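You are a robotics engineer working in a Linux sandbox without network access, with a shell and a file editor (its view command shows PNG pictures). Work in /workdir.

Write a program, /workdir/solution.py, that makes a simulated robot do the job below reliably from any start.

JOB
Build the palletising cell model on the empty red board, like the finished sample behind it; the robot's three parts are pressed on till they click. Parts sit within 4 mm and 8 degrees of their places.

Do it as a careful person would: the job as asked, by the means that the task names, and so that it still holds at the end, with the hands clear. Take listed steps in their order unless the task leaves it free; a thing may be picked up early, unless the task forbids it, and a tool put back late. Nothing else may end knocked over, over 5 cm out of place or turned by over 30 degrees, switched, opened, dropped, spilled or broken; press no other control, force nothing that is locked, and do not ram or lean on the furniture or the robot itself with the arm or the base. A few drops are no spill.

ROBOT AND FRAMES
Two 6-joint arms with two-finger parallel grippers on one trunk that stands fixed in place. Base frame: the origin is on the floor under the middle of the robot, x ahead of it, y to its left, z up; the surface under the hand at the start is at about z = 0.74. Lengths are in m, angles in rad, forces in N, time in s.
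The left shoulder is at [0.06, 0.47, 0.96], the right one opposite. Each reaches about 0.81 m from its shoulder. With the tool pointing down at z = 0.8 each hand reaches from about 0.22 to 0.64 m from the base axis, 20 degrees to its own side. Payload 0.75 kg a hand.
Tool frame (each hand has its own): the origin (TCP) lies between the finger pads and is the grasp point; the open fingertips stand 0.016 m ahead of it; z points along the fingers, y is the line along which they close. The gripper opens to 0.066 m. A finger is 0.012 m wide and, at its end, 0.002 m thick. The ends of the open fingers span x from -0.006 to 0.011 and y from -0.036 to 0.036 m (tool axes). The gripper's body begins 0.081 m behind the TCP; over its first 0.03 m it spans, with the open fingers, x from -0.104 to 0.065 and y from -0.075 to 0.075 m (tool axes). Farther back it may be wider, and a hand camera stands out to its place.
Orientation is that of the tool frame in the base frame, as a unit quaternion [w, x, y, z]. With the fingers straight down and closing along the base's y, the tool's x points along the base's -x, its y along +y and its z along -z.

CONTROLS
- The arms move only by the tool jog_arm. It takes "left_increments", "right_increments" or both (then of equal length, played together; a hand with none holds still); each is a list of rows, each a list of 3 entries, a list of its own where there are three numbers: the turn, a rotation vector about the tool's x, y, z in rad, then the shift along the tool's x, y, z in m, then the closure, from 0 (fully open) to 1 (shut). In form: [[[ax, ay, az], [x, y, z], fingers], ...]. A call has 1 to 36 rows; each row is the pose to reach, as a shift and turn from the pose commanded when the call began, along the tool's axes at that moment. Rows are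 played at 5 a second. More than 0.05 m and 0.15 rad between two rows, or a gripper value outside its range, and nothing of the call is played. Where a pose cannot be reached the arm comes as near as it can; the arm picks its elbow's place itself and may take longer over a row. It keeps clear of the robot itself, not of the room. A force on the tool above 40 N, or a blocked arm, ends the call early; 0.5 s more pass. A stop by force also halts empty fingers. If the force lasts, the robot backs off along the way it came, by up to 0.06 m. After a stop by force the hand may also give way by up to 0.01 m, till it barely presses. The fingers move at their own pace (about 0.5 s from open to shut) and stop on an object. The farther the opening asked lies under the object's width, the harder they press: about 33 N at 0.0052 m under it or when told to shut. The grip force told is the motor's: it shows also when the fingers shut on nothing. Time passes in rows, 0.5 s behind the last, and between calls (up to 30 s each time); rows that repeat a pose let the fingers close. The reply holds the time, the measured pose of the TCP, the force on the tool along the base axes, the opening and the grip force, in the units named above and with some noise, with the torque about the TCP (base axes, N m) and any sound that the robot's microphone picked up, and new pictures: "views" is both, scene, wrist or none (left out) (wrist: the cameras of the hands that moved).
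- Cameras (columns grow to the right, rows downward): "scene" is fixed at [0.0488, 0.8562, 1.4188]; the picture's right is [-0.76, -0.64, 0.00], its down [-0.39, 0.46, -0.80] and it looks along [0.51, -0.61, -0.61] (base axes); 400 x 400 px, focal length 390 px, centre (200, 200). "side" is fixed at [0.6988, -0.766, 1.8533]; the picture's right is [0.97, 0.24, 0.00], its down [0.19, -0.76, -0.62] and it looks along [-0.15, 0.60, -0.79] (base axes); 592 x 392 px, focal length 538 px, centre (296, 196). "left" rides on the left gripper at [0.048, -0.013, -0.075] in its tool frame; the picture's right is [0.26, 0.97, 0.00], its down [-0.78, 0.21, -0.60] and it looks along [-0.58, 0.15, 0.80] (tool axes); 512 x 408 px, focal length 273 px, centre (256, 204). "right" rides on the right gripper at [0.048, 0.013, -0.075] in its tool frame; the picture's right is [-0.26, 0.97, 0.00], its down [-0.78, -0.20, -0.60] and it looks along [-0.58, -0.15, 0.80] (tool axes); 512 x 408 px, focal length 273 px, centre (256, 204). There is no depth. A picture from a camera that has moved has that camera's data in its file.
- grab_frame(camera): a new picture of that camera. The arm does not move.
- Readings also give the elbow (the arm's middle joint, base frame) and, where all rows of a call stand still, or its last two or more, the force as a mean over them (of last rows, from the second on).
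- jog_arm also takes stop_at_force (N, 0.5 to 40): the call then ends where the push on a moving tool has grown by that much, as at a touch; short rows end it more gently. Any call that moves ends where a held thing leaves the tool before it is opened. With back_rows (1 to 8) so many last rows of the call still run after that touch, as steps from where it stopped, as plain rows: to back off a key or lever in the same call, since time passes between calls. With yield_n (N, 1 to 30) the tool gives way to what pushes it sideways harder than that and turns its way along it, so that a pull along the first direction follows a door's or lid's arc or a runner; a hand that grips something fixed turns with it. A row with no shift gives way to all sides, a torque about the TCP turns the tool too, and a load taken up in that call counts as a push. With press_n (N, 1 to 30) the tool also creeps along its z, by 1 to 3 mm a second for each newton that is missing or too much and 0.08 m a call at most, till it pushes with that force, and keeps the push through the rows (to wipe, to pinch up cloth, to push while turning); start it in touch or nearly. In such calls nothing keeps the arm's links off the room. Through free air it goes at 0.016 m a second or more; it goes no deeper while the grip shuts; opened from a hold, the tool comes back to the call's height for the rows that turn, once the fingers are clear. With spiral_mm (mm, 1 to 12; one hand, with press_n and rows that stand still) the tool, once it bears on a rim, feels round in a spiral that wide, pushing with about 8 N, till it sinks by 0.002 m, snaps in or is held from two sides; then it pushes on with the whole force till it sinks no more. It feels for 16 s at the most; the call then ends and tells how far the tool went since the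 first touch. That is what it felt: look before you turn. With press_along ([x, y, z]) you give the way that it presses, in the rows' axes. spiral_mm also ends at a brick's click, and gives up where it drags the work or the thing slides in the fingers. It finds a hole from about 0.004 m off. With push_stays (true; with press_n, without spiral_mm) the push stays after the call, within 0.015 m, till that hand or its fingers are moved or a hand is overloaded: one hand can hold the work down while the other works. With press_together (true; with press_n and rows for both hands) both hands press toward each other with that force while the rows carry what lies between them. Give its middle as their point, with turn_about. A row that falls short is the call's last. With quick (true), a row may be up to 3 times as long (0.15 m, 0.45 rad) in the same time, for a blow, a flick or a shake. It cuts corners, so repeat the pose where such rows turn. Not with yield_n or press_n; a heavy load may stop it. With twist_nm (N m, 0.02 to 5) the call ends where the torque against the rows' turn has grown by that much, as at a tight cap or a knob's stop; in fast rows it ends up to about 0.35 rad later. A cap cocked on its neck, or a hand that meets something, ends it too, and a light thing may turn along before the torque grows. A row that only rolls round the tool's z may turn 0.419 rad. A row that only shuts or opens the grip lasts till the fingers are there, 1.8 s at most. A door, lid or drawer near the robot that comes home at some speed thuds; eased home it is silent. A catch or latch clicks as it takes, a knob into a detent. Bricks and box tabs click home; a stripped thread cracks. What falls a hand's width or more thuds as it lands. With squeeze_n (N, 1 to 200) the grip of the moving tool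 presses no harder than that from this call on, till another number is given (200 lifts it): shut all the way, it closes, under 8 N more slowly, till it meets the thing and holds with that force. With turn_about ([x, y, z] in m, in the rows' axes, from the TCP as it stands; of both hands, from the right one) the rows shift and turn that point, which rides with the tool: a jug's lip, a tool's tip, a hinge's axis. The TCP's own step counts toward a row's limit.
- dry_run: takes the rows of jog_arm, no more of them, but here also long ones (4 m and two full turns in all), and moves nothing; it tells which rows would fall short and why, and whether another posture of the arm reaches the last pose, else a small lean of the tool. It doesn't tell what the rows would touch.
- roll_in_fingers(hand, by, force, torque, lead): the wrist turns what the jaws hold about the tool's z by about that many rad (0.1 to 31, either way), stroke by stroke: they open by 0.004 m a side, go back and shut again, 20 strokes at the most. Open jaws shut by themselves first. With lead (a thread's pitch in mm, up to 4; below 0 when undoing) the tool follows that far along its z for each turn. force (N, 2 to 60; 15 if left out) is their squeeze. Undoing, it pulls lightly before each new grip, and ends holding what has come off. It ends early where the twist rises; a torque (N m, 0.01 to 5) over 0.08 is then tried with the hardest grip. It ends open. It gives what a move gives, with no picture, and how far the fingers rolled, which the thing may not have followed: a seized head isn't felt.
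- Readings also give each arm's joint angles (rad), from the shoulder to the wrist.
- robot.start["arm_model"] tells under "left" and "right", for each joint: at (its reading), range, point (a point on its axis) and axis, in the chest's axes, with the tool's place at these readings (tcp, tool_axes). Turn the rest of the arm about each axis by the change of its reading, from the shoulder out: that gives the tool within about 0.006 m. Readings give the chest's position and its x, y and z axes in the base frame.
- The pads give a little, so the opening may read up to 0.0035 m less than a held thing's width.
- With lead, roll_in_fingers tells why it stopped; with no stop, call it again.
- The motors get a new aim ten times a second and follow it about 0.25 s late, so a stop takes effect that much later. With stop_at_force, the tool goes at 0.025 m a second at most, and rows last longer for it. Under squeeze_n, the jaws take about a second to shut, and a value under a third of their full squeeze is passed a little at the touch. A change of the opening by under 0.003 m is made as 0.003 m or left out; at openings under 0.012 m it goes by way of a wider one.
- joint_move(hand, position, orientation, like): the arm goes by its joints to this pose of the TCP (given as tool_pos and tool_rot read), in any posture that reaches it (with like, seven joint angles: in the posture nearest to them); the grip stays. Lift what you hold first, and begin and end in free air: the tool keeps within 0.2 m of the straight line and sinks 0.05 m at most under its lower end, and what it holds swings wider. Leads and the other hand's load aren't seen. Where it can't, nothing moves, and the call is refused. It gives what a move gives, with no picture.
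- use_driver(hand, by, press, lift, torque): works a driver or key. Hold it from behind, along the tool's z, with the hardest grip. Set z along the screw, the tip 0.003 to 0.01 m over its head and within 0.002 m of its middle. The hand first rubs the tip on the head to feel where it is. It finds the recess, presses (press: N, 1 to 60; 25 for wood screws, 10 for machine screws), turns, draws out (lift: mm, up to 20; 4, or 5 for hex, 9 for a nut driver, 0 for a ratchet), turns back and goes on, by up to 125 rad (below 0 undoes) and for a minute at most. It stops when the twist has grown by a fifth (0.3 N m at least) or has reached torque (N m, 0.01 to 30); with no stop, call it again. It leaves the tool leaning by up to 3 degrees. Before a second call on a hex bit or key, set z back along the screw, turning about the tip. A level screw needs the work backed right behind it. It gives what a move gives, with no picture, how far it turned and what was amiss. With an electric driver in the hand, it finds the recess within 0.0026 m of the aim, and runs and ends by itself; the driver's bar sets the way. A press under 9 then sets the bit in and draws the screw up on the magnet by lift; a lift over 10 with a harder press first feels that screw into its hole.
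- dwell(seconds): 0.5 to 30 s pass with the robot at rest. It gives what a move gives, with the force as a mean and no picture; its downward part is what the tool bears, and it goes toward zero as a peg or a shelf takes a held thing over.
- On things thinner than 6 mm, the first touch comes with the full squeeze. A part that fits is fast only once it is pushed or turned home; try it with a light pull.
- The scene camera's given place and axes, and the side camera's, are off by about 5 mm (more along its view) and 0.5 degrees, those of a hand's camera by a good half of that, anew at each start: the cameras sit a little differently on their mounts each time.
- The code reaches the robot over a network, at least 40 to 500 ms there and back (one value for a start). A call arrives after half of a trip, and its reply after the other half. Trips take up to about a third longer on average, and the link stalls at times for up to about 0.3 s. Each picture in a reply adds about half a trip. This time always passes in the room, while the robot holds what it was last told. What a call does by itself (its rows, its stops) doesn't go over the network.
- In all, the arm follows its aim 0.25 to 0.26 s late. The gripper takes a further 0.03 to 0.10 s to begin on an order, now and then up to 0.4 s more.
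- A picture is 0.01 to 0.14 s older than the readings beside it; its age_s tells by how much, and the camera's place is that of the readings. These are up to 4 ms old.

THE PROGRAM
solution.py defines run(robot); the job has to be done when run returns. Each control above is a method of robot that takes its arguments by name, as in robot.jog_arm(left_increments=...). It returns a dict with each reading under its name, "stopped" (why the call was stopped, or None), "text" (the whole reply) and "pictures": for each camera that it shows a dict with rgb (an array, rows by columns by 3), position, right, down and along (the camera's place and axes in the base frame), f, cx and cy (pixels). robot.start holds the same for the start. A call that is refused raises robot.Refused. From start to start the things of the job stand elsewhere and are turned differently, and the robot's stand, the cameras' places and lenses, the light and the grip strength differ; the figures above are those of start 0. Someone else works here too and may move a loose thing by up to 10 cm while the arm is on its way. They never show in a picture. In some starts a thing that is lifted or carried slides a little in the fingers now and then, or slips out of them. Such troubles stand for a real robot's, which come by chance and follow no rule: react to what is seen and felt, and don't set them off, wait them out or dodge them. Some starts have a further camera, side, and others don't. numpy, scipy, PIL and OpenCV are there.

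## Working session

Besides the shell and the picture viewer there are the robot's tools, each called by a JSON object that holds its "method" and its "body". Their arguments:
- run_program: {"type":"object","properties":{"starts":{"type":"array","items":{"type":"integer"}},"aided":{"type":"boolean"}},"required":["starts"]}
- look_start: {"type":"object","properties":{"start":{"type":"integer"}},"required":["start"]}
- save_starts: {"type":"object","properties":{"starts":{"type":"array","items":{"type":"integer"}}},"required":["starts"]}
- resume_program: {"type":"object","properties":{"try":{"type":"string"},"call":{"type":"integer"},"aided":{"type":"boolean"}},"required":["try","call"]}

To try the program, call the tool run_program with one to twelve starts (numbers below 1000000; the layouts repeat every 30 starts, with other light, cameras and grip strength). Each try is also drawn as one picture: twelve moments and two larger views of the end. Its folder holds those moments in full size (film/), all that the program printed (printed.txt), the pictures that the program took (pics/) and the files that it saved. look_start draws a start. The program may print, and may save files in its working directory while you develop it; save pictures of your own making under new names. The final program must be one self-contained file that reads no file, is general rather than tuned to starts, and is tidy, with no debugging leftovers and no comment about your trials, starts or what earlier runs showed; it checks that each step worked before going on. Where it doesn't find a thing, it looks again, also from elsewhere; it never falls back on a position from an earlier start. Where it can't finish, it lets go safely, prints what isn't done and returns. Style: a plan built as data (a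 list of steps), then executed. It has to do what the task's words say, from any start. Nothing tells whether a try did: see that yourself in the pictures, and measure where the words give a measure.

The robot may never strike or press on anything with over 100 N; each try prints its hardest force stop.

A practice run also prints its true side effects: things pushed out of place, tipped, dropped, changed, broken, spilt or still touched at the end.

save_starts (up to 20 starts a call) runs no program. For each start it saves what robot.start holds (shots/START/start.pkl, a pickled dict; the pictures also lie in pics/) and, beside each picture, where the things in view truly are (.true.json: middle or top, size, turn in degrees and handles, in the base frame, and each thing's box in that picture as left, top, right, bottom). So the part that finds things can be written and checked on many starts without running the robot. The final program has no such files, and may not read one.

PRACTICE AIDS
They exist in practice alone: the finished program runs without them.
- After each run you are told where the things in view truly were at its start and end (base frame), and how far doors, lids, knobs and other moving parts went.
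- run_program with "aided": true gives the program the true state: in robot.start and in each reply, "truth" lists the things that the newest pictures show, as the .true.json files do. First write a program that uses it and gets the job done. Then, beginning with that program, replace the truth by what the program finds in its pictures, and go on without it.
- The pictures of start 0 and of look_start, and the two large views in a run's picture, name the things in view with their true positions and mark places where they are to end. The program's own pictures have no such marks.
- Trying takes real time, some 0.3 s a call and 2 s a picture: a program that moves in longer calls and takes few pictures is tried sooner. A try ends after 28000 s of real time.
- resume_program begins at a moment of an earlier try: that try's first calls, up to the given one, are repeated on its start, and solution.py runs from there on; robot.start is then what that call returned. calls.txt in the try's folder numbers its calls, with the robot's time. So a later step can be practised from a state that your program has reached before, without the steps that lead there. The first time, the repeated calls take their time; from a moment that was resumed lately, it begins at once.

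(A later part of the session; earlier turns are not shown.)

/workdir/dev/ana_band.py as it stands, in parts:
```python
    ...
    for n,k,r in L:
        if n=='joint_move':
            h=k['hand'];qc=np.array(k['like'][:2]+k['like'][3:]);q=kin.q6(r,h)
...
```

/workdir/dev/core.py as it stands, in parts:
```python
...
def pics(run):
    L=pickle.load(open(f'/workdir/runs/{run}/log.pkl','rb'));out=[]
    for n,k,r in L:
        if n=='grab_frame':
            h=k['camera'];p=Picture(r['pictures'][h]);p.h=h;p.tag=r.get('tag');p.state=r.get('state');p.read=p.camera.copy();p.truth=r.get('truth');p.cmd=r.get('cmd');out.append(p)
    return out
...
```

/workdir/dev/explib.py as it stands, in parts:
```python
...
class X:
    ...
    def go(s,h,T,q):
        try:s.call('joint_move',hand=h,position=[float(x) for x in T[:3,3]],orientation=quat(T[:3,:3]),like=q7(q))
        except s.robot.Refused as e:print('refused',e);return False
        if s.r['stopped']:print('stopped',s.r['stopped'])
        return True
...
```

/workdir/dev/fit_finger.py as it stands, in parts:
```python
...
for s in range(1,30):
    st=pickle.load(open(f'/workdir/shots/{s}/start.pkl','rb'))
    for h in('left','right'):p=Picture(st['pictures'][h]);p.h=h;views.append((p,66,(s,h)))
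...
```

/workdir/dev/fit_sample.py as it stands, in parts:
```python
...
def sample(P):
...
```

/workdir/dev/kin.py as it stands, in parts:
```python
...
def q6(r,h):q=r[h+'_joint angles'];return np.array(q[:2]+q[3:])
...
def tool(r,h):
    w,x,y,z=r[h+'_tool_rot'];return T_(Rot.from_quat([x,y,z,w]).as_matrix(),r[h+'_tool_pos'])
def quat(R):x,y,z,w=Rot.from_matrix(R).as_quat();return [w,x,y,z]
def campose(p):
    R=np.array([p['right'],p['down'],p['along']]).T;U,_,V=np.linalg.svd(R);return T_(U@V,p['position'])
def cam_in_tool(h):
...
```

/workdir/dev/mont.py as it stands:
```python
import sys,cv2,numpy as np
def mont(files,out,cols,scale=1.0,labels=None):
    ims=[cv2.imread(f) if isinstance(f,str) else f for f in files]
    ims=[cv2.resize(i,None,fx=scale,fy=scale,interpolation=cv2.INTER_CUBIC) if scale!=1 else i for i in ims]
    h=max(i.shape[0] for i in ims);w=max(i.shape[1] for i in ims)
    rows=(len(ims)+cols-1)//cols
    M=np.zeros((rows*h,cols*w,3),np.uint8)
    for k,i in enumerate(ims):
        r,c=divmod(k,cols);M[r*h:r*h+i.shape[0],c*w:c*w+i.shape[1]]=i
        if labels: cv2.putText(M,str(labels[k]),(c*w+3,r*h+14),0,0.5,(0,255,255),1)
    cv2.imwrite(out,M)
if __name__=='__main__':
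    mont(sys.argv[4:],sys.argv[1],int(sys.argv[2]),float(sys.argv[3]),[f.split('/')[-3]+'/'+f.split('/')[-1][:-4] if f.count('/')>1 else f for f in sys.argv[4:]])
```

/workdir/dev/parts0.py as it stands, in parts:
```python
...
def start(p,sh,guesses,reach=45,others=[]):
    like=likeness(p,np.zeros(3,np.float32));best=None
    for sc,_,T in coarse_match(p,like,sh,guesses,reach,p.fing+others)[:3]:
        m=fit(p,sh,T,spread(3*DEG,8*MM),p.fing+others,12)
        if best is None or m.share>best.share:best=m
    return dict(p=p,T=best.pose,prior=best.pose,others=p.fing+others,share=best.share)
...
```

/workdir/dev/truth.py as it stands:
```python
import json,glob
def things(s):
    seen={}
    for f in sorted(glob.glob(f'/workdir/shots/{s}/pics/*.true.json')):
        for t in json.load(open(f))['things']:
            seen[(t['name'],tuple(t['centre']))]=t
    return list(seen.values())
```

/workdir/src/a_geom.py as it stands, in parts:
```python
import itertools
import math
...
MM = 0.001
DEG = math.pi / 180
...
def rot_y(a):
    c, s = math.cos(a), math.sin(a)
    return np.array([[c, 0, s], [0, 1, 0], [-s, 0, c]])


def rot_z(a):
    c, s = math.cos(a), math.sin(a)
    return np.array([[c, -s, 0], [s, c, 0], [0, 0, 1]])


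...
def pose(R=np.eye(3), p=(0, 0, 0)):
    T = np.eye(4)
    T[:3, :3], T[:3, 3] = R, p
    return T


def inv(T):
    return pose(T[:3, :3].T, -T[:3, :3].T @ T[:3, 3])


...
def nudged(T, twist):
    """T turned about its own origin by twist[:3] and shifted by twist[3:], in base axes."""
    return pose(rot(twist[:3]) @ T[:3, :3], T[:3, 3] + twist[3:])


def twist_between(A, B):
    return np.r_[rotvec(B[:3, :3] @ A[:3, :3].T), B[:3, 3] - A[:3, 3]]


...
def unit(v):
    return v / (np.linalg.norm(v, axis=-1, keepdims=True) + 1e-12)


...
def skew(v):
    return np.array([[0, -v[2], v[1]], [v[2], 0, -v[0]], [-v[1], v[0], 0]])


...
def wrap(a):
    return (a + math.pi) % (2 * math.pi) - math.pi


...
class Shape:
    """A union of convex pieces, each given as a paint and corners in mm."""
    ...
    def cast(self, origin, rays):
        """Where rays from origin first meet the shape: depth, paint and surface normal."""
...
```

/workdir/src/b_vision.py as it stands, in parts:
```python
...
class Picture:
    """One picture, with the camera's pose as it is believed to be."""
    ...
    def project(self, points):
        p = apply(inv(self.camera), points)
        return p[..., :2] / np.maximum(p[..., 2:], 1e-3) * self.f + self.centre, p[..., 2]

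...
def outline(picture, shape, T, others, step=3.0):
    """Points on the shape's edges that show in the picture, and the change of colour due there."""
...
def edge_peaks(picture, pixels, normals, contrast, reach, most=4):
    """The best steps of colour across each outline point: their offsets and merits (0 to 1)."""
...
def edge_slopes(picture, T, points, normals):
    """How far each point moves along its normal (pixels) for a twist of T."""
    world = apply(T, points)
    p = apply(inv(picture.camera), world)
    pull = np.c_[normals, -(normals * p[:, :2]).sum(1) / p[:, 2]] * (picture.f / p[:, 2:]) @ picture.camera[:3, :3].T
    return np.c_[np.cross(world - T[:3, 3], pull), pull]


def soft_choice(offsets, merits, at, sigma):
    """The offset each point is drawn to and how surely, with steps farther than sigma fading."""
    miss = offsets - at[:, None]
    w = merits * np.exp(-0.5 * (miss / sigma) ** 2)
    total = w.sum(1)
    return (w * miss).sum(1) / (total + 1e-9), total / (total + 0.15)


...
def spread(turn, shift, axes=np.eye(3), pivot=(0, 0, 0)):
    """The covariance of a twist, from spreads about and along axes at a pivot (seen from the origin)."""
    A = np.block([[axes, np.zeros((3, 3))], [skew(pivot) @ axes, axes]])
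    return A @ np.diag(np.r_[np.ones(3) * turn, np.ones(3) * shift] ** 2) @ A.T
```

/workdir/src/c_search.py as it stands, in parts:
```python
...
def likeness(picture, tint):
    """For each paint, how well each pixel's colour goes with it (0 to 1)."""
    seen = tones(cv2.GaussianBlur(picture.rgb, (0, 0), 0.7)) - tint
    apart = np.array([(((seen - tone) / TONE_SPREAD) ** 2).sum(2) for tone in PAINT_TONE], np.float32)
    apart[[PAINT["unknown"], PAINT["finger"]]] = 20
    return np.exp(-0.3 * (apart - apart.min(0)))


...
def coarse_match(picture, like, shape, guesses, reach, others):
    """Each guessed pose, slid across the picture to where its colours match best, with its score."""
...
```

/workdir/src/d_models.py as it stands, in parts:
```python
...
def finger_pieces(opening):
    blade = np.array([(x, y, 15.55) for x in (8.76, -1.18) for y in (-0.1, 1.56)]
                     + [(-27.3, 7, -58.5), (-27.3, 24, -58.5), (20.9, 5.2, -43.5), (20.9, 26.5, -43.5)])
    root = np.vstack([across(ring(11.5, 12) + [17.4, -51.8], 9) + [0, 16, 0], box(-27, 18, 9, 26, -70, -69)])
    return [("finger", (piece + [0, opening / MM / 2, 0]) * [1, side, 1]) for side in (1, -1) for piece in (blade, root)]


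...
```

{"method": "run_program", "body": {"starts": [1,4,12,20], "aided": true}}

```text
start 1: the program ran to its end; ended at 210 s after 172 calls; force stops 0; side effects: none; picture: runs/011_start1/film.png
truly, at the start (base frame, m): model board middle [0.469, 0.01, 0.755], turned -89.0 degrees; magazine post middle [0.583, 0.397, 0.798], turned -93.0 degrees; model fence middle [0.61, -0.227, 0.789], turned -23.0 degrees; magazine post middle [0.58, 0.349, 0.798], turned -93.0 degrees; model fence middle [0.59, -0.273, 0.789], turned -23.0 degrees; magazine post middle [0.578, 0.302, 0.798], turned -93.0 degrees; model fence middle [0.571, -0.319, 0.789], turned -23.0 degrees; model beacon middle [0.575, 0.254, 0.798], turned -93.0 degrees; model pallet middle [0.415, -0.288, 0.748], turned -100.0 degrees; model cabinet middle [0.438, 0.286, 0.783], turned 165.0 degrees; model wheel middle [0.487, 0.358, 0.752], turned 147.0 degrees; model wheel middle [0.337, 0.304, 0.752], turned -97.0 degrees; model wheel middle [0.712, 0.37, 0.752], turned 139.0 degrees; model wheel middle [0.302, 0.08, 0.752], turned 15.0 degrees; model wheel middle [0.368, 0.442, 0.752], turned 100.0 degrees; robot base middle [0.287, -0.253, 0.763], turned 136.0 degrees
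truly, at the end (base frame, m): model board middle [0.469, 0.01, 0.755], turned -89.0 degrees; magazine post middle [0.583, 0.397, 0.798], turned -93.0 degrees; model fence middle [0.61, -0.227, 0.789], turned -23.0 degrees; magazine post middle [0.58, 0.349, 0.798], turned -93.0 degrees; model fence middle [0.59, -0.273, 0.789], turned -23.0 degrees; magazine post middle [0.578, 0.302, 0.798], turned -93.0 degrees; model fence middle [0.571, -0.319, 0.789], turned -23.0 degrees; model beacon middle [0.575, 0.254, 0.798], turned -93.0 degrees; model pallet middle [0.415, -0.288, 0.748], turned -100.0 degrees; model cabinet middle [0.438, 0.286, 0.783], turned 165.0 degrees; model wheel middle [0.487, 0.358, 0.752], turned 147.0 degrees; model wheel middle [0.337, 0.304, 0.752], turned -97.0 degrees; model wheel middle [0.712, 0.37, 0.752], turned 139.0 degrees; model wheel middle [0.302, 0.08, 0.752], turned 15.0 degrees; model wheel middle [0.368, 0.442, 0.752], turned 100.0 degrees; robot base middle [0.287, -0.253, 0.763], turned 136.0 degrees
t 8167.379424571991 8319.824258327484

start 4: the program ran to its end; ended at 229 s after 172 calls; force stops 0; side effects: none; picture: runs/011_start4/film.png
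truly, at the start (base frame, m): model board middle [0.444, 0.076, 0.755], turned -15.0 degrees; magazine post middle [0.565, 0.437, 0.798], turned -90.0 degrees; model fence middle [0.601, -0.205, 0.789], turned -12.0 degrees; magazine post middle [0.565, 0.389, 0.798], turned -90.0 degrees; model fence middle [0.59, -0.254, 0.789], turned -12.0 degrees; magazine post middle [0.565, 0.341, 0.798], turned -90.0 degrees; model fence middle [0.58, -0.303, 0.789], turned -12.0 degrees; model beacon middle [0.565, 0.293, 0.798], turned -90.0 degrees; model pallet middle [0.447, -0.155, 0.748], turned 74.0 degrees; model cabinet middle [0.46, 0.33, 0.783], turned 54.0 degrees; model wheel middle [0.471, 0.434, 0.752], turned 167.0 degrees; model wheel middle [0.654, 0.396, 0.752], turned 51.0 degrees; model wheel middle [0.347, 0.414, 0.752], turned -101.0 degrees; model wheel middle [0.357, 0.527, 0.752], turned -137.0 degrees; model wheel middle [0.368, 0.296, 0.752], turned 113.0 degrees; robot base middle [0.565, -0.429, 0.763], turned -162.0 degrees
truly, at the end (base frame, m): model board middle [0.444, 0.076, 0.755], turned -15.0 degrees; magazine post middle [0.565, 0.437, 0.798], turned -90.0 degrees; model fence middle [0.601, -0.205, 0.789], turned -12.0 degrees; magazine post middle [0.565, 0.389, 0.798], turned -90.0 degrees; model fence middle [0.59, -0.254, 0.789], turned -12.0 degrees; magazine post middle [0.565, 0.341, 0.798], turned -90.0 degrees; model fence middle [0.58, -0.303, 0.789], turned -12.0 degrees; model beacon middle [0.565, 0.293, 0.798], turned -90.0 degrees; model pallet middle [0.447, -0.155, 0.748], turned 74.0 degrees; model cabinet middle [0.46, 0.33, 0.783], turned 54.0 degrees; model wheel middle [0.471, 0.434, 0.752], turned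 167.0 degrees; model wheel middle [0.654, 0.396, 0.752], turned 51.0 degrees; model wheel middle [0.347, 0.414, 0.752], turned -101.0 degrees; model wheel middle [0.357, 0.527, 0.752], turned -137.0 degrees; model wheel middle [0.368, 0.296, 0.752], turned 113.0 degrees; robot base middle [0.565, -0.429, 0.763], turned -162.0 degrees
t 8166.826980352402 8322.88454246521

start 12: the program ran to its end; ended at 234 s after 172 calls; force stops 0; side effects: none; picture: runs/011_start12/film.png
truly, at the start (base frame, m): model board middle [0.438, -0.015, 0.755], turned -85.0 degrees; magazine post middle [0.574, 0.35, 0.798], turned -88.0 degrees; model fence middle [0.584, -0.245, 0.789], turned 9.0 degrees; magazine post middle [0.575, 0.302, 0.798], turned -88.0 degrees; model fence middle [0.592, -0.295, 0.789], turned 9.0 degrees; magazine post middle [0.576, 0.254, 0.798], turned -88.0 degrees; model fence middle [0.6, -0.344, 0.789], turned 9.0 degrees; model beacon middle [0.578, 0.206, 0.798], turned -88.0 degrees; model pallet middle [0.441, -0.257, 0.748], turned -99.0 degrees; model cabinet middle [0.3, 0.217, 0.783], turned 112.0 degrees; model wheel middle [0.68, 0.303, 0.752], turned -72.0 degrees; model wheel middle [0.367, 0.31, 0.752], turned -135.0 degrees; model wheel middle [0.576, 0.465, 0.752], turned -28.0 degrees; model wheel middle [0.44, 0.215, 0.752], turned -108.0 degrees; model wheel middle [0.453, 0.431, 0.752], turned 10.0 degrees; robot base middle [0.401, -0.341, 0.763], turned -37.0 degrees
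truly, at the end (base frame, m): model board middle [0.438, -0.015, 0.755], turned -85.0 degrees; magazine post middle [0.574, 0.35, 0.798], turned -88.0 degrees; model fence middle [0.584, -0.245, 0.789], turned 9.0 degrees; magazine post middle [0.575, 0.302, 0.798], turned -88.0 degrees; model fence middle [0.592, -0.295, 0.789], turned 9.0 degrees; magazine post middle [0.576, 0.254, 0.798], turned -88.0 degrees; model fence middle [0.6, -0.344, 0.789], turned 9.0 degrees; model beacon middle [0.578, 0.206, 0.798], turned -88.0 degrees; model pallet middle [0.441, -0.257, 0.748], turned -99.0 degrees; model cabinet middle [0.3, 0.217, 0.783], turned 112.0 degrees; model wheel middle [0.68, 0.303, 0.752], turned -72.0 degrees; model wheel middle [0.367, 0.31, 0.752], turned -135.0 degrees; model wheel middle [0.576, 0.465, 0.752], turned -28.0 degrees; model wheel middle [0.44, 0.215, 0.752], turned -108.0 degrees; model wheel middle [0.453, 0.431, 0.752], turned 10.0 degrees; robot base middle [0.401, -0.341, 0.763], turned -37.0 degrees
t 8167.179340362549 8325.582669973373

start 20: the program ran to its end; ended at 207 s after 172 calls; force stops 0; side effects: none; picture: runs/011_start20/film.png
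truly, at the start (base frame, m): model board middle [0.464, -0.058, 0.755], turned 79.0 degrees; magazine post middle [0.555, 0.352, 0.798], turned -85.0 degrees; model fence middle [0.575, -0.292, 0.789], turned 2.0 degrees; magazine post middle [0.559, 0.304, 0.798], turned -85.0 degrees; model fence middle [0.576, -0.342, 0.789], turned 2.0 degrees; magazine post middle [0.564, 0.257, 0.798], turned -85.0 degrees; model fence middle [0.578, -0.392, 0.789], turned 2.0 degrees; model beacon middle [0.568, 0.209, 0.798], turned -85.0 degrees; model pallet middle [0.415, -0.326, 0.748], turned -56.0 degrees; model cabinet middle [0.641, 0.244, 0.783], turned -168.0 degrees; model wheel middle [0.461, 0.205, 0.752], turned 74.0 degrees; model wheel middle [0.291, 0.266, 0.752], turned 170.0 degrees; model wheel middle [0.669, 0.335, 0.752], turned -136.0 degrees; model wheel middle [0.472, 0.332, 0.752], turned -13.0 degrees; model wheel middle [0.461, 0.41, 0.752], turned -44.0 degrees; robot base middle [0.43, -0.481, 0.763], turned -36.0 degrees
truly, at the end (base frame, m): model board middle [0.464, -0.058, 0.755], turned 79.0 degrees; magazine post middle [0.555, 0.352, 0.798], turned -85.0 degrees; model fence middle [0.575, -0.292, 0.789], turned 2.0 degrees; magazine post middle [0.559, 0.304, 0.798], turned -85.0 degrees; model fence middle [0.576, -0.342, 0.789], turned 2.0 degrees; magazine post middle [0.564, 0.257, 0.798], turned -85.0 degrees; model fence middle [0.578, -0.392, 0.789], turned 2.0 degrees; model beacon middle [0.568, 0.209, 0.798], turned -85.0 degrees; model pallet middle [0.415, -0.326, 0.748], turned -56.0 degrees; model cabinet middle [0.641, 0.244, 0.783], turned -168.0 degrees; model wheel middle [0.461, 0.205, 0.752], turned 74.0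 degrees; model wheel middle [0.291, 0.266, 0.752], turned 170.0 degrees; model wheel middle [0.669, 0.335, 0.752], turned -136.0 degrees; model wheel middle [0.472, 0.332, 0.752], turned -13.0 degrees; model wheel middle [0.461, 0.41, 0.752], turned -44.0 degrees; robot base middle [0.43, -0.481, 0.763], turned -36.0 degrees
t 8167.314695596695 8313.296986341476
```

```bash
ls /workdir/runs
```

```text
003_start0
004_start28
005_start0
006_start0
007_start0
008_start0
009_start0
010_start0
011_start1
011_start12
011_start20
011_start4
```

```bash
cd /workdir; export OMP_NUM_THREADS=1 OPENBLAS_NUM_THREADS=1
cat > src/e_kinematics.py <<'E'


# ---------------------------------------------------------------- the arms' geometry

SIDES = {"left": -1.0, "right": 1.0}
UPPER_LINK, FORE_LINK, HAND_LINK, ELBOW_OFFSET = 0.3059, 0.300, 0.200, 0.1965
JOINT_LOW = np.array([-3.054, -1.815, 0.035, -3.054, -1.832, -3.054])
JOINT_HIGH = np.array([3.054, 1.221, 3.106, 3.054, 2.199, 3.054])
FULL_OPENING = 0.066
Links = namedtuple("Links", "tool origins axes")


def shoulder(side):
    return np.array([0.06, -0.47 * side, 0.96])


def links(side, q):
    """The tool's pose and each joint's place and axis, for the joint angles q."""
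    waist = rot_z(side * q[0])
    fore = waist @ rot_y(q[1] + q[2])
    rolled = fore @ rot_z(side * q[3])
    R = rolled @ rot_y(q[4]) @ rot_z(side * q[5])
    top = shoulder(side)
    elbow = top + UPPER_LINK * waist @ rot_y(q[1] + ELBOW_OFFSET)[:, 2]
    wrist = elbow + FORE_LINK * fore[:, 2]
    return Links(pose(R, wrist + HAND_LINK * R[:, 2]), np.array([top, top, elbow, wrist, wrist, wrist]),
                 np.array([side * Z, waist[:, 1], waist[:, 1], side * fore[:, 2], rolled[:, 1], side * R[:, 2]]))


def jacobian(chain):
    return np.vstack([chain.axes.T, np.cross(chain.axes, chain.tool[:3, 3] - chain.origins).T])


def weight_torques(chain):
    """The torque that the arm's own weight puts on each joint."""
    elbow, wrist = chain.origins[2:4]
    hand = wrist + 0.1 * chain.tool[:3, 2]
    torques = np.zeros(6)
    for place, mass, joints in ((elbow, 0.6, 2), (wrist, 0.6, 3), (hand, 0.8, 6), (hand - 0.05 * chain.tool[:3, 0], 0.25, 6)):
        arm = place - chain.origins[:joints]
        torques[:joints] += 9.8 * mass * (arm[:, 0] * chain.axes[:joints, 1] - arm[:, 1] * chain.axes[:joints, 0])
    return torques


def solve_joints(side, T):
    """Joint angles for tool poses (any leading axes), for both wrist postures; nan where out of reach."""
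    R = T[..., :3, :3]
    w = T[..., :3, 3] - HAND_LINK * R[..., 2] - shoulder(side)
    c = ((w ** 2).sum(-1) - UPPER_LINK ** 2 - FORE_LINK ** 2) / (2 * UPPER_LINK * FORE_LINK)
    bend = np.arccos(np.where(np.abs(c) < 1, c, np.nan))
    turn = np.arctan2(w[..., 1], w[..., 0])
    lean = np.arctan2(np.hypot(w[..., 0], w[..., 1]), w[..., 2]) - np.arctan2(FORE_LINK * np.sin(bend), UPPER_LINK + FORE_LINK * c)
    ct, st, cp, sp = (v[..., None] for v in (np.cos(turn), np.sin(turn), np.cos(lean + bend), np.sin(lean + bend)))
    out, sideways = ct * R[..., 0, :] + st * R[..., 1, :], ct * R[..., 1, :] - st * R[..., 0, :]
    first, last = cp * out - sp * R[..., 2, :], sp * out + cp * R[..., 2, :]
    return np.stack([np.stack([
        side * turn, lean - ELBOW_OFFSET, bend + ELBOW_OFFSET,
        side * np.arctan2(flip * sideways[..., 2], flip * first[..., 2]), flip * np.arccos(np.clip(last[..., 2], -1, 1)),
        side * np.arctan2(flip * last[..., 1], -flip * last[..., 0])], -1) for flip in (1, -1)], -2)


def nearest_joints(side, T, near):
    q = solve_joints(side, T)
    q = near + wrap(q - near)
    return q[np.argmin(np.abs(q - near).sum(1))]


def joint_room(q):
    """How far the joints are from their limits; the elbow has to stay a little bent."""
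    return np.nan_to_num(np.minimum(np.minimum(q - JOINT_LOW, JOINT_HIGH - q).min(-1), q[..., 2] - ELBOW_OFFSET - 0.12), nan=-1)


def nominal_mount(side):
    yaw, pitch = 14.85 * DEG, 36.62 * DEG
    right = np.array([-side * math.sin(yaw), math.cos(yaw), 0])
    along = np.array([-math.sin(pitch) * math.cos(yaw), -side * math.sin(pitch) * math.sin(yaw), math.cos(pitch)])
    return pose(np.array([right, np.cross(along, right), along]).T, [0.0482, side * 0.0128, -0.0744])


@functools.lru_cache(maxsize=None)
def fingers(millimetres):
    return Shape(finger_pieces(millimetres * MM))


def find_mount(side, pictures):
    """Where a hand's camera sits, from the outline of the open fingers in its pictures."""
    shape, here, nominal = fingers(66), np.eye(4), nominal_mount(side)
    picture = copy.copy(pictures[0])
    picture.camera = nominal

    def blades(step):
        line = outline(picture, shape, here, [], step)
        keep = (line.weight > 0.7) & (shape.edge_piece[line.where[0]] % 2 == 0)
        pixels = picture.project(line.points[keep])[0]
        inward = picture.cast(pixels + line.normals[keep], [(shape, here)])[3] == 0
        return line.points[keep], pixels, line.normals[keep] * np.where(inward, -1, 1)[:, None]

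    points, _, normals = blades(8.0)
    shifts = np.array(list(itertools.product(np.arange(-8, 8.1, 0.8), repeat=3))) * MM
    pixels = picture.project(points[None] - shifts[:, None])[0]
    score = -0.003 * len(pictures) * ((shifts / (3 * MM)) ** 2).sum(1)
    for shot in pictures:
        grey = cv2.GaussianBlur(np.log(shot.rgb.max(2) + 10), (0, 0), 1.5)
        score += np.tanh(2 * (shot.sample(pixels + 2 * normals, grey) - shot.sample(pixels - 2 * normals, grey))).mean(1)
    offset = np.r_[0, 0, 0, shifts[score.argmax()]]
    stiffness = np.linalg.inv(spread(0.25 * DEG, 3 * MM))
    for r in (5, 4, 3, 2, 2, 1.5, 1.5):
        picture.camera = nudged(nominal, offset)
        points, pixels, normals = blades(4.0)
        pull = edge_slopes(picture, here, points, normals)[:, 3:]
        J = -np.c_[np.cross(points - picture.camera[:3, 3], pull), pull]
        H, g = stiffness.copy(), -stiffness @ offset
        for shot in pictures:
            steps = edge_peaks(shot, pixels, normals, np.full((len(pixels), 3), 70.0), int(r) + 2)
            miss, sure = soft_choice(*steps, np.zeros(len(pixels)), r / 2)
            w = 1.2 * sure / r ** 2 / len(pictures)
            H, g = H + J.T @ (w[:, None] * J), g + J.T @ (w * miss)
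        offset = offset + np.linalg.solve(H, g)
    return nudged(nominal, offset)
E
sed -i 's/^import itertools/import copy\nimport functools\nimport itertools/' src/a_geom.py
cat > dev/cal1.py <<'E'
from core import *
import kin
from truth import things
BO=Shape(BOARD);out={}
for s in(1,4,12,20):
    S=pics(f'011_start{s}');t=[t for t in things(s) if t['name']=='model board'][0];B=pose(rot_z(t['yaw']*DEG),t['centre'][:2]+[.74])
    for h,side in SIDES.items():
        P=[p for p in S if p.h==h];t0=time.time();M=find_mount(side,P[:4]);t1=time.time()-t0;M2=find_mount(side,P[4:10]);sc=np.r_[[1/DEG]*3,[1000]*3]
        print(s,h,twist_between(nominal_mount(side),M)*sc,twist_between(M,M2)*sc,round(t1,2),P[0].f)
        D=[];sh=[]
        for p in P:
            T=kin.tool(p.state,h);q=kin.q6(p.state,h)
            for _ in range(1):q=q+np.linalg.lstsq(np.vstack([jacobian(links(side,q))*np.r_[[1/.6e-3]*3,[1/.1e-3]*3][:,None],np.eye(6)/.3e-3]),np.r_[twist_between(links(side,q).tool,T)*np.r_[[1/.6e-3]*3,[1/.1e-3]*3],np.zeros(6)],rcond=None)[0]
            T=links(side,q).tool;p.camera=T@M;fing=[(fingers(66),T)];like=likeness(p,np.zeros(3,np.float32))
            c=coarse_match(p,like,BO,[B@pose(rot_z(a*DEG)) for a in(-4,0,4)],40,fing)
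            if not c:continue
            m=fit(p,BO,B,spread(4*DEG,15*MM,pivot=p.camera[:3,3]-B[:3,3]),fing,24,start=c[0][2]);sh.append((round(m.share,2),int(m.count)))
            if m.share>.45 and m.count>150:D.append(dict(q=q,T=T,true=B@inv(m.pose)@T,m=m,read=kin.tool(p.state,h)))
        print(sh);out[s,h]=(D,B)
pickle.dump(out,open('cal1.pkl','wb'))
E
cd dev; time python cal1.py
```

```text
1 left [ 0.21  0.07 -0.29  0.22 -1.98 -1.03] [ 0.   -0.   -0.   -0.01 -0.01  0.03] 0.29 272.7
[(0.89, 34), (0.8, 115), (0.63, 819), (0.69, 800), (0.69, 1027), (0.62, 1097), (0.71, 1216), (0.72, 676), (0.75, 894), (0.72, 1053), (0.58, 752), (0.65, 1023), (0.64, 1112), (0.7, 1165), (0.68, 764), (0.65, 1095), (0.74, 860), (0.69, 1131)]
1 right [-0.08  0.06  0.33 -4.95  1.88  2.71] [-0.01 -0.01  0.01 -0.    0.01  0.04] 0.25 272.7
[(0.92, 21), (0.92, 72), (0.72, 843), (0.77, 760), (0.71, 1055), (0.7, 1272), (0.71, 1250), (0.76, 657), (0.76, 857), (0.75, 1060), (0.7, 764), (0.71, 888), (0.68, 818), (0.73, 1062), (0.74, 1115), (0.72, 1046), (0.77, 816), (0.73, 1091)]
4 left [-0.06  0.08 -0.02 -1.6   1.13  1.72] [ 0.01  0.01  0.   -0.01  0.01 -0.01] 0.2 272.7
[(0.72, 152), (0.71, 316), (0.65, 998), (0.68, 898), (0.66, 1105), (0.74, 811), (0.66, 781), (0.65, 831), (0.66, 997), (0.64, 1033), (0.68, 1094), (0.65, 1162), (0.77, 994), (0.67, 1261), (0.68, 1087), (0.64, 997), (0.71, 1212), (0.7, 1205)]
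4 right [-0.06  0.04  0.25 -0.37 -3.49  0.98] [-0.01 -0.01 -0.01  0.01 -0.02  0.02] 0.23 272.7
[(0.0, 0), (0.0, 0), (0.77, 443), (0.75, 667), (0.74, 1093), (0.73, 1297), (0.65, 1074), (0.77, 973), (0.71, 1224), (0.71, 1037), (0.77, 968), (0.7, 948), (0.74, 876), (0.74, 960), (0.76, 1022), (0.72, 1090), (0.74, 1246), (0.76, 1058)]
12 left [-0.07 -0.12 -0.02 -0.06 -2.73  2.6 ] [ 0.02  0.01  0.   -0.02  0.01  0.  ] 0.2 272.7
[(0.72, 91), (0.74, 162), (0.63, 779), (0.65, 802), (0.63, 1093), (0.62, 1264), (0.64, 1236), (0.63, 989), (0.62, 1001), (0.65, 1049), (0.65, 791), (0.63, 973), (0.63, 943), (0.62, 1257), (0.67, 943), (0.64, 991), (0.63, 1216), (0.66, 668)]
12 right [ 0.1   0.18  0.    4.83 -0.37 -6.77] [-0.06 -0.01 -0.04  0.07 -0.11 -0.17] 0.19 272.7
[(0.79, 157), (0.77, 266), (0.71, 919), (0.72, 835), (0.72, 826), (0.72, 996), (0.74, 807), (0.65, 961), (0.7, 947), (0.68, 763), (0.69, 996), (0.68, 1096), (0.67, 1074), (0.69, 931), (0.76, 808), (0.71, 1102), (0.63, 851), (0.68, 684)]
20 left [-0.34 -0.3   0.14 -2.01 -0.77  1.89] [ 0.02 -0.02  0.01  0.01  0.03  0.03] 0.21 272.7
[(0.9, 19), (0.85, 59), (0.74, 703), (0.69, 792), (0.77, 1160), (0.66, 1200), (0.69, 1269), (0.73, 819), (0.66, 1165), (0.74, 1102), (0.7, 769), (0.61, 1062), (0.66, 920), (0.65, 1073), (0.65, 1225), (0.72, 956), (0.75, 819), (0.73, 804)]
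20 right [ 0.03  0.1   0.15  3.82 -0.87 -1.82] [-0.    0.02  0.   -0.02 -0.01 -0.  ] 0.21 272.7
[(0.81, 225), (0.81, 378), (0.69, 776), (0.68, 885), (0.71, 883), (0.71, 939), (0.67, 810), (0.69, 981), (0.71, 892), (0.67, 1063), (0.68, 1219), (0.68, 1154), (0.79, 888), (0.67, 1036), (0.68, 1356), (0.7, 1100), (0.74, 1066), (0.62, 909)]
real	0m38.613s
user	0m38.360s
sys	0m0.671s
```

```bash
cd /workdir/dev; export OMP_NUM_THREADS=1 OPENBLAS_NUM_THREADS=1; cat > cal2.py <<'E'
from core import *
out=pickle.load(open('cal1.pkl','rb'));sc=np.r_[[1/DEG]*3,[1000]*3]
def feats(side,q,which):
    c=links(side,q);J=jacobian(c);tau=weight_torques(c);R=c.tool[:3,:3];F=[]
    if 'o' in which:F.append(J*.02)
    if 's' in which:F.append(J*tau*[0,.002,.003,.01,.01,.03])
    if 'b' in which:F.append(J*np.tanh(tau/[1,1,.5,.05,.05,.02])*.01)
    if 'g' in which:F.append(J*(q-[.7,.5,1.2,0,1.2,0])*.01)
    if 'e' in which:F+= [J*np.sin(q)*.01,J*np.cos(q)*.01]
    if 't' in which:F.append(np.block([[R*.02,0*R],[0*R,R*.003]]))
    if 'w' in which:F.append(np.block([[np.eye(3)*.01,0*R],[-skew(c.tool[:3,3]-shoulder(side))*.01,np.eye(3)*.003]]))
    if 'l' in which:F.append(np.vstack([np.zeros((3,3)),np.array([unit(c.origins[2]-c.origins[1]),c.axes[3],c.axes[1]]).T*.002]))
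    return np.hstack(F)
for key,(D,B) in out.items():
    E=np.array([twist_between(d['T'],d['true']) for d in D])*sc
    print(key,len(D),'mean',E.mean(0),'sd',E.std(0),'read',np.array([twist_between(d['T'],d['read']) for d in D]).std(0)*sc)
for which in('ow','otw','ostw','osbtw','osgtw','osetw','osbgetwl'):
    L=[];C=[]
    for (s,h),(D,B) in out.items():
        A=np.array([feats(SIDES[h],d['q'],which)*sc[:,None] for d in D]);E=np.array([twist_between(d['T'],d['true']) for d in D])*sc;W=1/np.r_[[.15]*3,[.6]*3]
        def solve(i):a=(A[i]*W[:,None]).reshape(-1,A.shape[2]);return np.linalg.solve(a.T@a+np.eye(a.shape[1]),a.T@(E[i]*W).ravel())
        for k in range(len(D)):L.append(E[k]-A[k]@solve(np.arange(len(D))!=k))
        C.append(solve(slice(None)))
    L=np.array(L);print(which,'LOO rms',np.sqrt((L**2).mean(0)),'median',np.median(np.abs(L),0)*1.48)
    if which in('ostw','osbgetwl'):C=np.array(C);print(' mean',C.mean(0).round(1));print(' sd  ',C.std(0).round(1))
E
python cal2.py
```

```text
(1, 'left') 16 mean [ 2.06 -3.46 -2.73 -3.62 -6.91 -5.49] sd [0.41 0.33 0.78 2.18 2.36 2.81] read [0.04 0.05 0.04 0.12 0.14 0.08]
(1, 'right') 16 mean [-0.27 -1.29  2.3  -1.33  1.53 -3.76] sd [0.64 0.66 0.34 0.62 0.85 1.13] read [0.07 0.05 0.04 0.11 0.16 0.08]
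(4, 'left') 18 mean [ 0.94 -1.81 -1.75 -0.69 -2.34 -5.8 ] sd [0.46 0.25 0.61 1.64 4.23 3.8 ] read [0.05 0.04 0.04 0.13 0.1  0.12]
(4, 'right') 16 mean [-0.1  -1.38  0.81 -2.05  3.39 -3.58] sd [0.29 0.36 0.48 1.04 1.37 1.39] read [0.05 0.05 0.03 0.13 0.13 0.07]
(12, 'left') 17 mean [ 0.31  0.47 -1.45 -0.13  3.56 -6.2 ] sd [1.38 0.58 0.51 2.41 1.19 2.54] read [0.05 0.04 0.05 0.1  0.15 0.09]
(12, 'right') 18 mean [ 3.76  1.09  0.09 -2.16 -0.18 -2.31] sd [0.91 1.15 0.86 2.74 2.28 7.46] read [0.06 0.05 0.05 0.13 0.14 0.1 ]
(20, 'left') 16 mean [-2.45 -1.94 -2.5  -6.43 -4.65 -0.67] sd [0.99 1.29 1.05 2.59 1.95 2.8 ] read [0.04 0.05 0.04 0.11 0.14 0.08]
(20, 'right') 18 mean [ 3.87  0.24 -3.4  -4.45  2.67 -4.21] sd [1.09 1.16 0.98 3.07 1.76 3.82] read [0.04 0.05 0.04 0.1  0.13 0.1 ]
ow LOO rms [0.33 0.27 0.13 1.24 1.46 2.29] median [0.26 0.22 0.09 0.89 0.73 0.74]
otw LOO rms [0.34 0.27 0.14 1.31 1.37 2.31] median [0.25 0.2  0.1  0.86 0.77 0.81]
ostw LOO rms [0.29 0.28 0.16 1.31 1.35 2.15] median [0.18 0.17 0.09 0.8  0.76 0.84]
 mean [-0.1  0.4  0.7  0.2 -1.  -0.6  0.   0.  -0.9  0.7  0.3 -0.1 -0.  -0.   0.4 -0.2  0.1  0.3 -0.3 -0.7 -0.  -1.8 -0.4 -1.8]
 sd   [0.4 0.9 1.1 1.9 0.8 0.8 0.  0.1 1.2 1.1 0.8 0.3 0.1 0.1 0.9 0.2 0.2 0.7 1.9 1.3 0.2 1.2 1.  0.9]
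osbtw LOO rms [0.29 0.28 0.16 1.31 1.36 2.15] median [0.18 0.18 0.1  0.84 0.87 0.85]
osgtw LOO rms [0.28 0.27 0.18 1.21 1.22 2.09] median [0.19 0.18 0.11 0.88 0.73 0.87]
osetw LOO rms [0.27 0.27 0.18 1.19 1.14 2.12] median [0.19 0.18 0.12 0.85 0.77 0.88]
osbgetwl LOO rms [0.29 0.28 0.2  1.12 1.09 2.1 ] median [0.19 0.2  0.12 0.87 0.83 0.92]
 mean [-0.1  0.7  0.6  0.1 -1.  -0.5  0.  -0.5 -0.6  0.6  0.3 -0.1  0.   0.4  0.3 -0.   0.  -0.   0.2  0.3 -0.3 -0.1 -0.   0.   0.2  0.  -0.1 -0.  -0.   0.1 -0.1 -0.5 -0.2 -0.   0.1 -0.1 -0.  -0.   0.3 -0.2  0.   0.2 -0.3
 -0.7  0.  -1.2 -0.7 -1.4 -1.1  0.   0.8]
 sd   [0.4 0.8 0.9 1.7 0.8 0.8 0.  0.7 0.8 0.7 0.5 0.4 0.  0.4 0.4 0.1 0.1 0.1 0.5 0.2 0.5 0.3 0.4 0.1 0.8 0.3 0.2 0.2 0.4 0.2 0.9 0.7 0.5 0.5 0.5 0.2 0.1 0.1 0.9 0.2 0.1 0.8 1.8 1.3 0.2 1.2 1.1 0.4 0.9 0.7 0.7]
```

```bash
cd /workdir/dev; export OMP_NUM_THREADS=1 OPENBLAS_NUM_THREADS=1; python - <<'E'
s=open('cal2.py').read()
s=s.replace("    return np.hstack(F)","""    if 'p' in which:F.append(np.block([[np.eye(3)*.04,0*R],[-skew(c.tool[:3,3]-[.4,-.2*side,.9])*.04,np.eye(3)*.01]]))
    if 'r' in which:F.append(np.block([[np.eye(3)*.04,0*R],[0*R,np.eye(3)*.01]]))
    if 'O' in which:F.append(J*.05)
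    if 'T' in which:F.append(np.block([[R*.05,0*R],[0*R,R*.01]]))
    if 'L' in which:F.append(np.vstack([np.zeros((3,3)),np.array([unit(c.origins[2]-c.origins[1]),c.axes[3],c.axes[1]]).T*.01]))
    if 'x' in which:F.append(np.vstack([np.zeros((3,9)),np.kron(np.eye(3),c.tool[:3,3]-[.4,-.2*side,.9])*.02]))
    if 'y' in which:F.append(np.vstack([np.kron(np.eye(3),c.tool[:3,3]-[.4,-.2*side,.9])*.05,np.zeros((3,9))]))
    if 'k' in which:F+=[np.vstack([np.eye(3),-skew(c.tool[:3,3]-c.origins[k])])@np.array([c.axes[k],c.axes[k+1],np.cross(c.axes[k],c.axes[k+1])]).T*.02 for k in(0,2,3,4)]
    return np.hstack(F)""")
s=s[:s.index("for key,")]+s[s.index("for which in"):].replace("('ow','otw','ostw','osbtw','osgtw','osetw','osbgetwl')","('O','OT','p','r','op','or','opr','opst','orst','opstb','opstg','opste','opstL','opstx','opsty','opstk','OpsT','OprsTLxykbge')").replace("('ostw','osbgetwl')","('opst',)")
open('cal3.py','w').write(s)
E
python cal3.py
```

```text
O LOO rms [0.45 0.44 0.37 2.42 2.67 2.98] median [0.35 0.44 0.31 1.77 1.94 1.01]
OT LOO rms [0.44 0.4  0.32 2.46 2.71 2.9 ] median [0.34 0.35 0.25 1.7  1.57 1.38]
p LOO rms [1.07 0.88 0.93 4.16 3.93 5.19] median [0.98 0.62 0.94 2.4  2.82 3.6 ]
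r LOO rms [0.91 0.88 0.79 2.34 2.39 4.02] median [0.69 0.58 0.72 1.58 1.65 2.94]
op LOO rms [0.33 0.27 0.13 1.24 1.46 2.28] median [0.26 0.21 0.1  0.85 0.73 0.78]
or LOO rms [0.38 0.21 0.15 1.18 1.57 2.57] median [0.22 0.18 0.12 0.92 0.83 1.02]
opr LOO rms [0.3  0.2  0.17 1.25 1.47 2.07] median [0.23 0.19 0.13 0.84 0.76 0.84]
opst LOO rms [0.29 0.28 0.17 1.3  1.34 2.13] median [0.18 0.18 0.1  0.85 0.81 0.86]
 mean [ 0.1  0.3  0.7  0.2 -0.9 -0.6  0.   0.  -0.9  0.7  0.3 -0.1 -0.  -0.   0.4 -0.2  0.1  0.3 -0.1 -0.2  0.  -0.4 -0.1 -0.1]
 sd   [0.3 1.  1.1 1.9 0.8 0.8 0.  0.2 1.2 1.2 0.8 0.3 0.1 0.1 0.9 0.2 0.2 0.7 0.5 0.3 0.2 0.4 0.4 1. ]
orst LOO rms [0.39 0.21 0.16 1.21 1.51 2.61] median [0.19 0.15 0.11 0.8  0.75 1.01]
opstb LOO rms [0.29 0.29 0.17 1.3  1.36 2.13] median [0.18 0.18 0.1  0.91 0.87 0.87]
opstg LOO rms [0.28 0.28 0.18 1.21 1.22 2.07] median [0.18 0.2  0.11 0.89 0.77 0.83]
opste LOO rms [0.27 0.28 0.18 1.19 1.15 2.1 ] median [0.18 0.19 0.11 0.88 0.71 0.88]
opstL LOO rms [0.27 0.28 0.15 1.16 1.15 2.12] median [0.17 0.19 0.08 0.83 0.76 0.8 ]
opstx LOO rms [0.26 0.22 0.16 1.2  0.98 2.03] median [0.17 0.2  0.1  0.72 0.68 0.87]
opsty LOO rms [0.25 0.19 0.16 1.28 1.34 2.02] median [0.14 0.16 0.1  0.78 0.8  0.83]
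opstk LOO rms [0.28 0.3  0.18 1.33 1.24 2.19] median [0.2  0.2  0.1  0.8  0.72 0.85]
OpsT LOO rms [0.29 0.28 0.17 1.32 1.34 2.13] median [0.17 0.18 0.1  0.87 0.83 0.86]
OprsTLxykbge LOO rms [0.26 0.2  0.17 1.18 1.08 1.9 ] median [0.21 0.16 0.12 0.66 0.75 0.91]
```

```bash
cd /workdir/dev; export OMP_NUM_THREADS=1 OPENBLAS_NUM_THREADS=1; cat > /tmp/a.py <<'E'
import sys;sys.path.insert(0,'/workdir/dev')
from core import *
import kin
sc=np.r_[[1/DEG]*3,[1000]*3]
for h,side in SIDES.items():
    E=[];F=set()
    for s in range(30):
        st=pickle.load(open(f'/workdir/shots/{s}/start.pkl','rb'));p=Picture(st['pictures'][h]);F.add(p.f)
        E.append(twist_between(nominal_mount(side),inv(kin.tool(st,h))@p.camera)*sc)
    print(h,np.mean(E,0),np.std(E,0),F)
print(st['arm_model']['left'])
# lag model over the four starts
for s in(1,4,12,20):
  L=pickle.load(open(f'/workdir/runs/011_start{s}/log.pkl','rb'));prev={};D={'left':[],'right':[]}
  for n,k,r in L:
    if n=='joint_move':
        h=k['hand'];qc=np.array(k['like'][:2]+k['like'][3:]);q=kin.q6(r,h);qc=nearest_joints(SIDES[h],kin.tool({h+'_tool_rot':k['orientation'],h+'_tool_pos':k['position']},h),qc)
        if h in prev and not r['stopped']:D[h].append((qc,q,qc-prev[h]))
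        prev[h]=q
  for h in D:
    G=np.array([weight_torques(links(SIDES[h],d[1])) for d in D[h]]);E=np.array([d[0]-d[1] for d in D[h]])*1000;M=np.array([d[2] for d in D[h]]);o=[]
    for j in range(6):
        ok=np.abs(M[:,j])>.08;tau=G[ok,j];dr=np.sign(M[ok,j]);A=np.c_[np.ones(ok.sum()),tau,dr,dr*np.abs(tau)]
        c=np.linalg.solve(A.T@A+.01*np.eye(4),A.T@E[ok,j]);o.append(f'{c.round(1)} {(E[ok,j]-A@c).std():.1f}'.replace('  ',' '))
    print(s,h[0],' | '.join(o))
print(G.min(0),G.max(0));print(L[5][2]['text'])
E
python /tmp/a.py
```

```text
left [-0.01  0.01  0.02  0.05 -0.07  0.06] [0.06 0.05 0.06 0.25 0.38 0.17] {272.7}
right [ 0.01  0.01 -0.   -0.   -0.08 -0.02] [0.06 0.08 0.06 0.35 0.28 0.19] {272.7}
{'at': [0.90408, 0.29461, 0.0, 1.42611, -0.00017, 1.43344, 0.90164], 'range': [[-3.05433, 3.05433], [-1.81514, 1.22173], [0.0, 0.0], [0.03491, 3.10669], [-3.05433, 3.05433], [-1.8326, 2.19911], [-3.05433, 3.05433]], 'point': [[0.06, 0.47, -0.048], [0.06, 0.47, 0.0], [0.06, 0.47, 0.0], [0.1491, 0.3568, 0.2698], [0.2714, 0.2014, 0.2399], [0.3325, 0.1236, 0.225], [0.3317, 0.1247, 0.1203]], 'axis': [[0.0, 0.0, -1.0], [0.7859, 0.6184, 0.0], [0.0, 0.0, 0.0], [0.7859, 0.6184, 0.0], [-0.6114, 0.7771, 0.1493], [0.7859, 0.6183, 0.0003], [0.0075, -0.01, 0.9999]], 'slides': [False, False, False, False, False, False, False], 'tcp': [0.3311, 0.1256, 0.0253], 'tool_axes': [[-1.0, 0.0017, 0.0068], [0.0018, 0.9999, 0.01], [-0.0067, 0.01, -0.9999]]}
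1 l [0.2 0. 4.1 0. ] 1.4 | [ 6. -3.6 7.9 1.8] 3.3 | [-27.7  3.9 39.2 -5.7] 3.5 | [ -1.2 -27.9  3.4 -20.2] 4.7 | [ 2.5 -5.  5.2 -2.9] 4.5 | [ 0.1 -22.  6.3 -27.1] 5.4
1 r [0.5 0. 3.7 0. ] 1.1 | [-2.3 -2.5 10.6 1.1] 5.6 | [ 33.3 -7.8 -26.8  7. ] 13.1 | [-1.3 1.6 2.9 5.8] 3.3 | [ 0.4 -6.4 3.7 -3.4] 6.9 | [ 0.9 -24.4  5.1 -25.1] 5.3
4 l [0.1 0. 3.8 0. ] 1.6 | [-3.2 -2.4 6.5 1.8] 2.5 | [-15.  1.7 -6.1  2.9] 2.7 | [-2.7 1.9 8. -3.5] 2.7 | [ 0.5 -6.1 6.3 -3. ] 2.8 | [ 1.1 12.7 4.5 22.1] 4.1
4 r [0.7 0. 3. 0. ] 1.6 | [-3.9 -2.4 6.7 1.7] 3.4 | [ 4.5 -1.9 -11.2  4.3] 5.8 | [ 0.7 -25.4  4. -23.6] 4.1 | [-0. -4.5 6.5 -2. ] 4.3 | [ -0.2 -31.1  4.7 13.9] 4.7
12 l [0.4 0. 3.3 0. ] 1.4 | [-2.9 -2.4 3.3 1.9] 4.3 | [ 22.2 -5.4 -27.3  7. ] 6.8 | [ 0.1 -1.4 3.2 6.7] 3.1 | [-1.2 -1.9 8.7 -7.4] 4.2 | [ 0.8 -9.2 5.4 5.8] 4.1
12 r [-0.1 0.  3.5 0. ] 1.6 | [-2. -2.5 11.8 1. ] 2.9 | [ 11.1 -3.2 -20.4  5.6] 7.7 | [ 0.6 -2.4 1.4 13.5] 2.9 | [ 1. -5.5 6.1 -1.2] 2.7 | [ 0.8 11.1 4.5 1. ] 4.0
20 l [0.5 0. 2.4 0. ] 1.1 | [-1. -2.7 11.3 1.2] 6.7 | [18.5 -4.7 -5.8 3. ] 5.9 | [ -0.1 -15.3  3.9 -6.2] 3.1 | [ 0.2 -6.  6.8 -1.6] 2.6 | [ 1.1 -16.7  4.3 23. ] 2.9
20 r [-0.4 0.  4.  0. ] 1.6 | [ 1.4 -2.9 5.2 1.8] 3.9 | [ 11.6 -3.5 -33.8  8.2] 5.7 | [ 2.2 -12.4  2.7  1.2] 3.6 | [ 0.6 -6.3 3.9 0.2] 2.7 | [-1.3 15.  4.2 12.7] 3.5
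[ 0.    4.51  4.3  -0.49 -0.26 -0.08] [ 0.   11.22  5.5   0.71  0.64  0.09]
time_s: 6.2
left_tool_pos: [0.4038, 0.5035, 1.0719]
left_tool_rot: [-0.178, 0.097, 0.978, -0.036]
left_contact_force: [-14.0, -2.3, -6.8]
left_moment: [0.01, -0.29, 0.05]
left_width: 0.0661
left_gripper_force: 0.0
left_joint angles: [-0.098, 0.197, 0.0, 1.321, 0.0, 1.99, -0.297]
left_elbow: [0.1771, 0.4809, 1.243]
right_tool_pos: [0.3552, -0.4689, 1.1101]
right_tool_rot: [0.058, -0.002, 0.998, -0.001]
right_contact_force: [9.5, 1.1, 5.4]
right_moment: [0.07, 0.28, -0.05]
right_width: 0.0661
right_gripper_force: 0.1
right_joint angles: [0.005, -0.276, 0.0, 1.702, -0.002, 1.602, 0.002]
right_elbow: [0.035, -0.4701, 1.2649]
chest position: [-0.0, 0.0, 0.96]
chest axes: [[1.0, 0.0, 0.0], [0.0, 1.0, 0.0], [0.0, 0.0, 1.0]]
```

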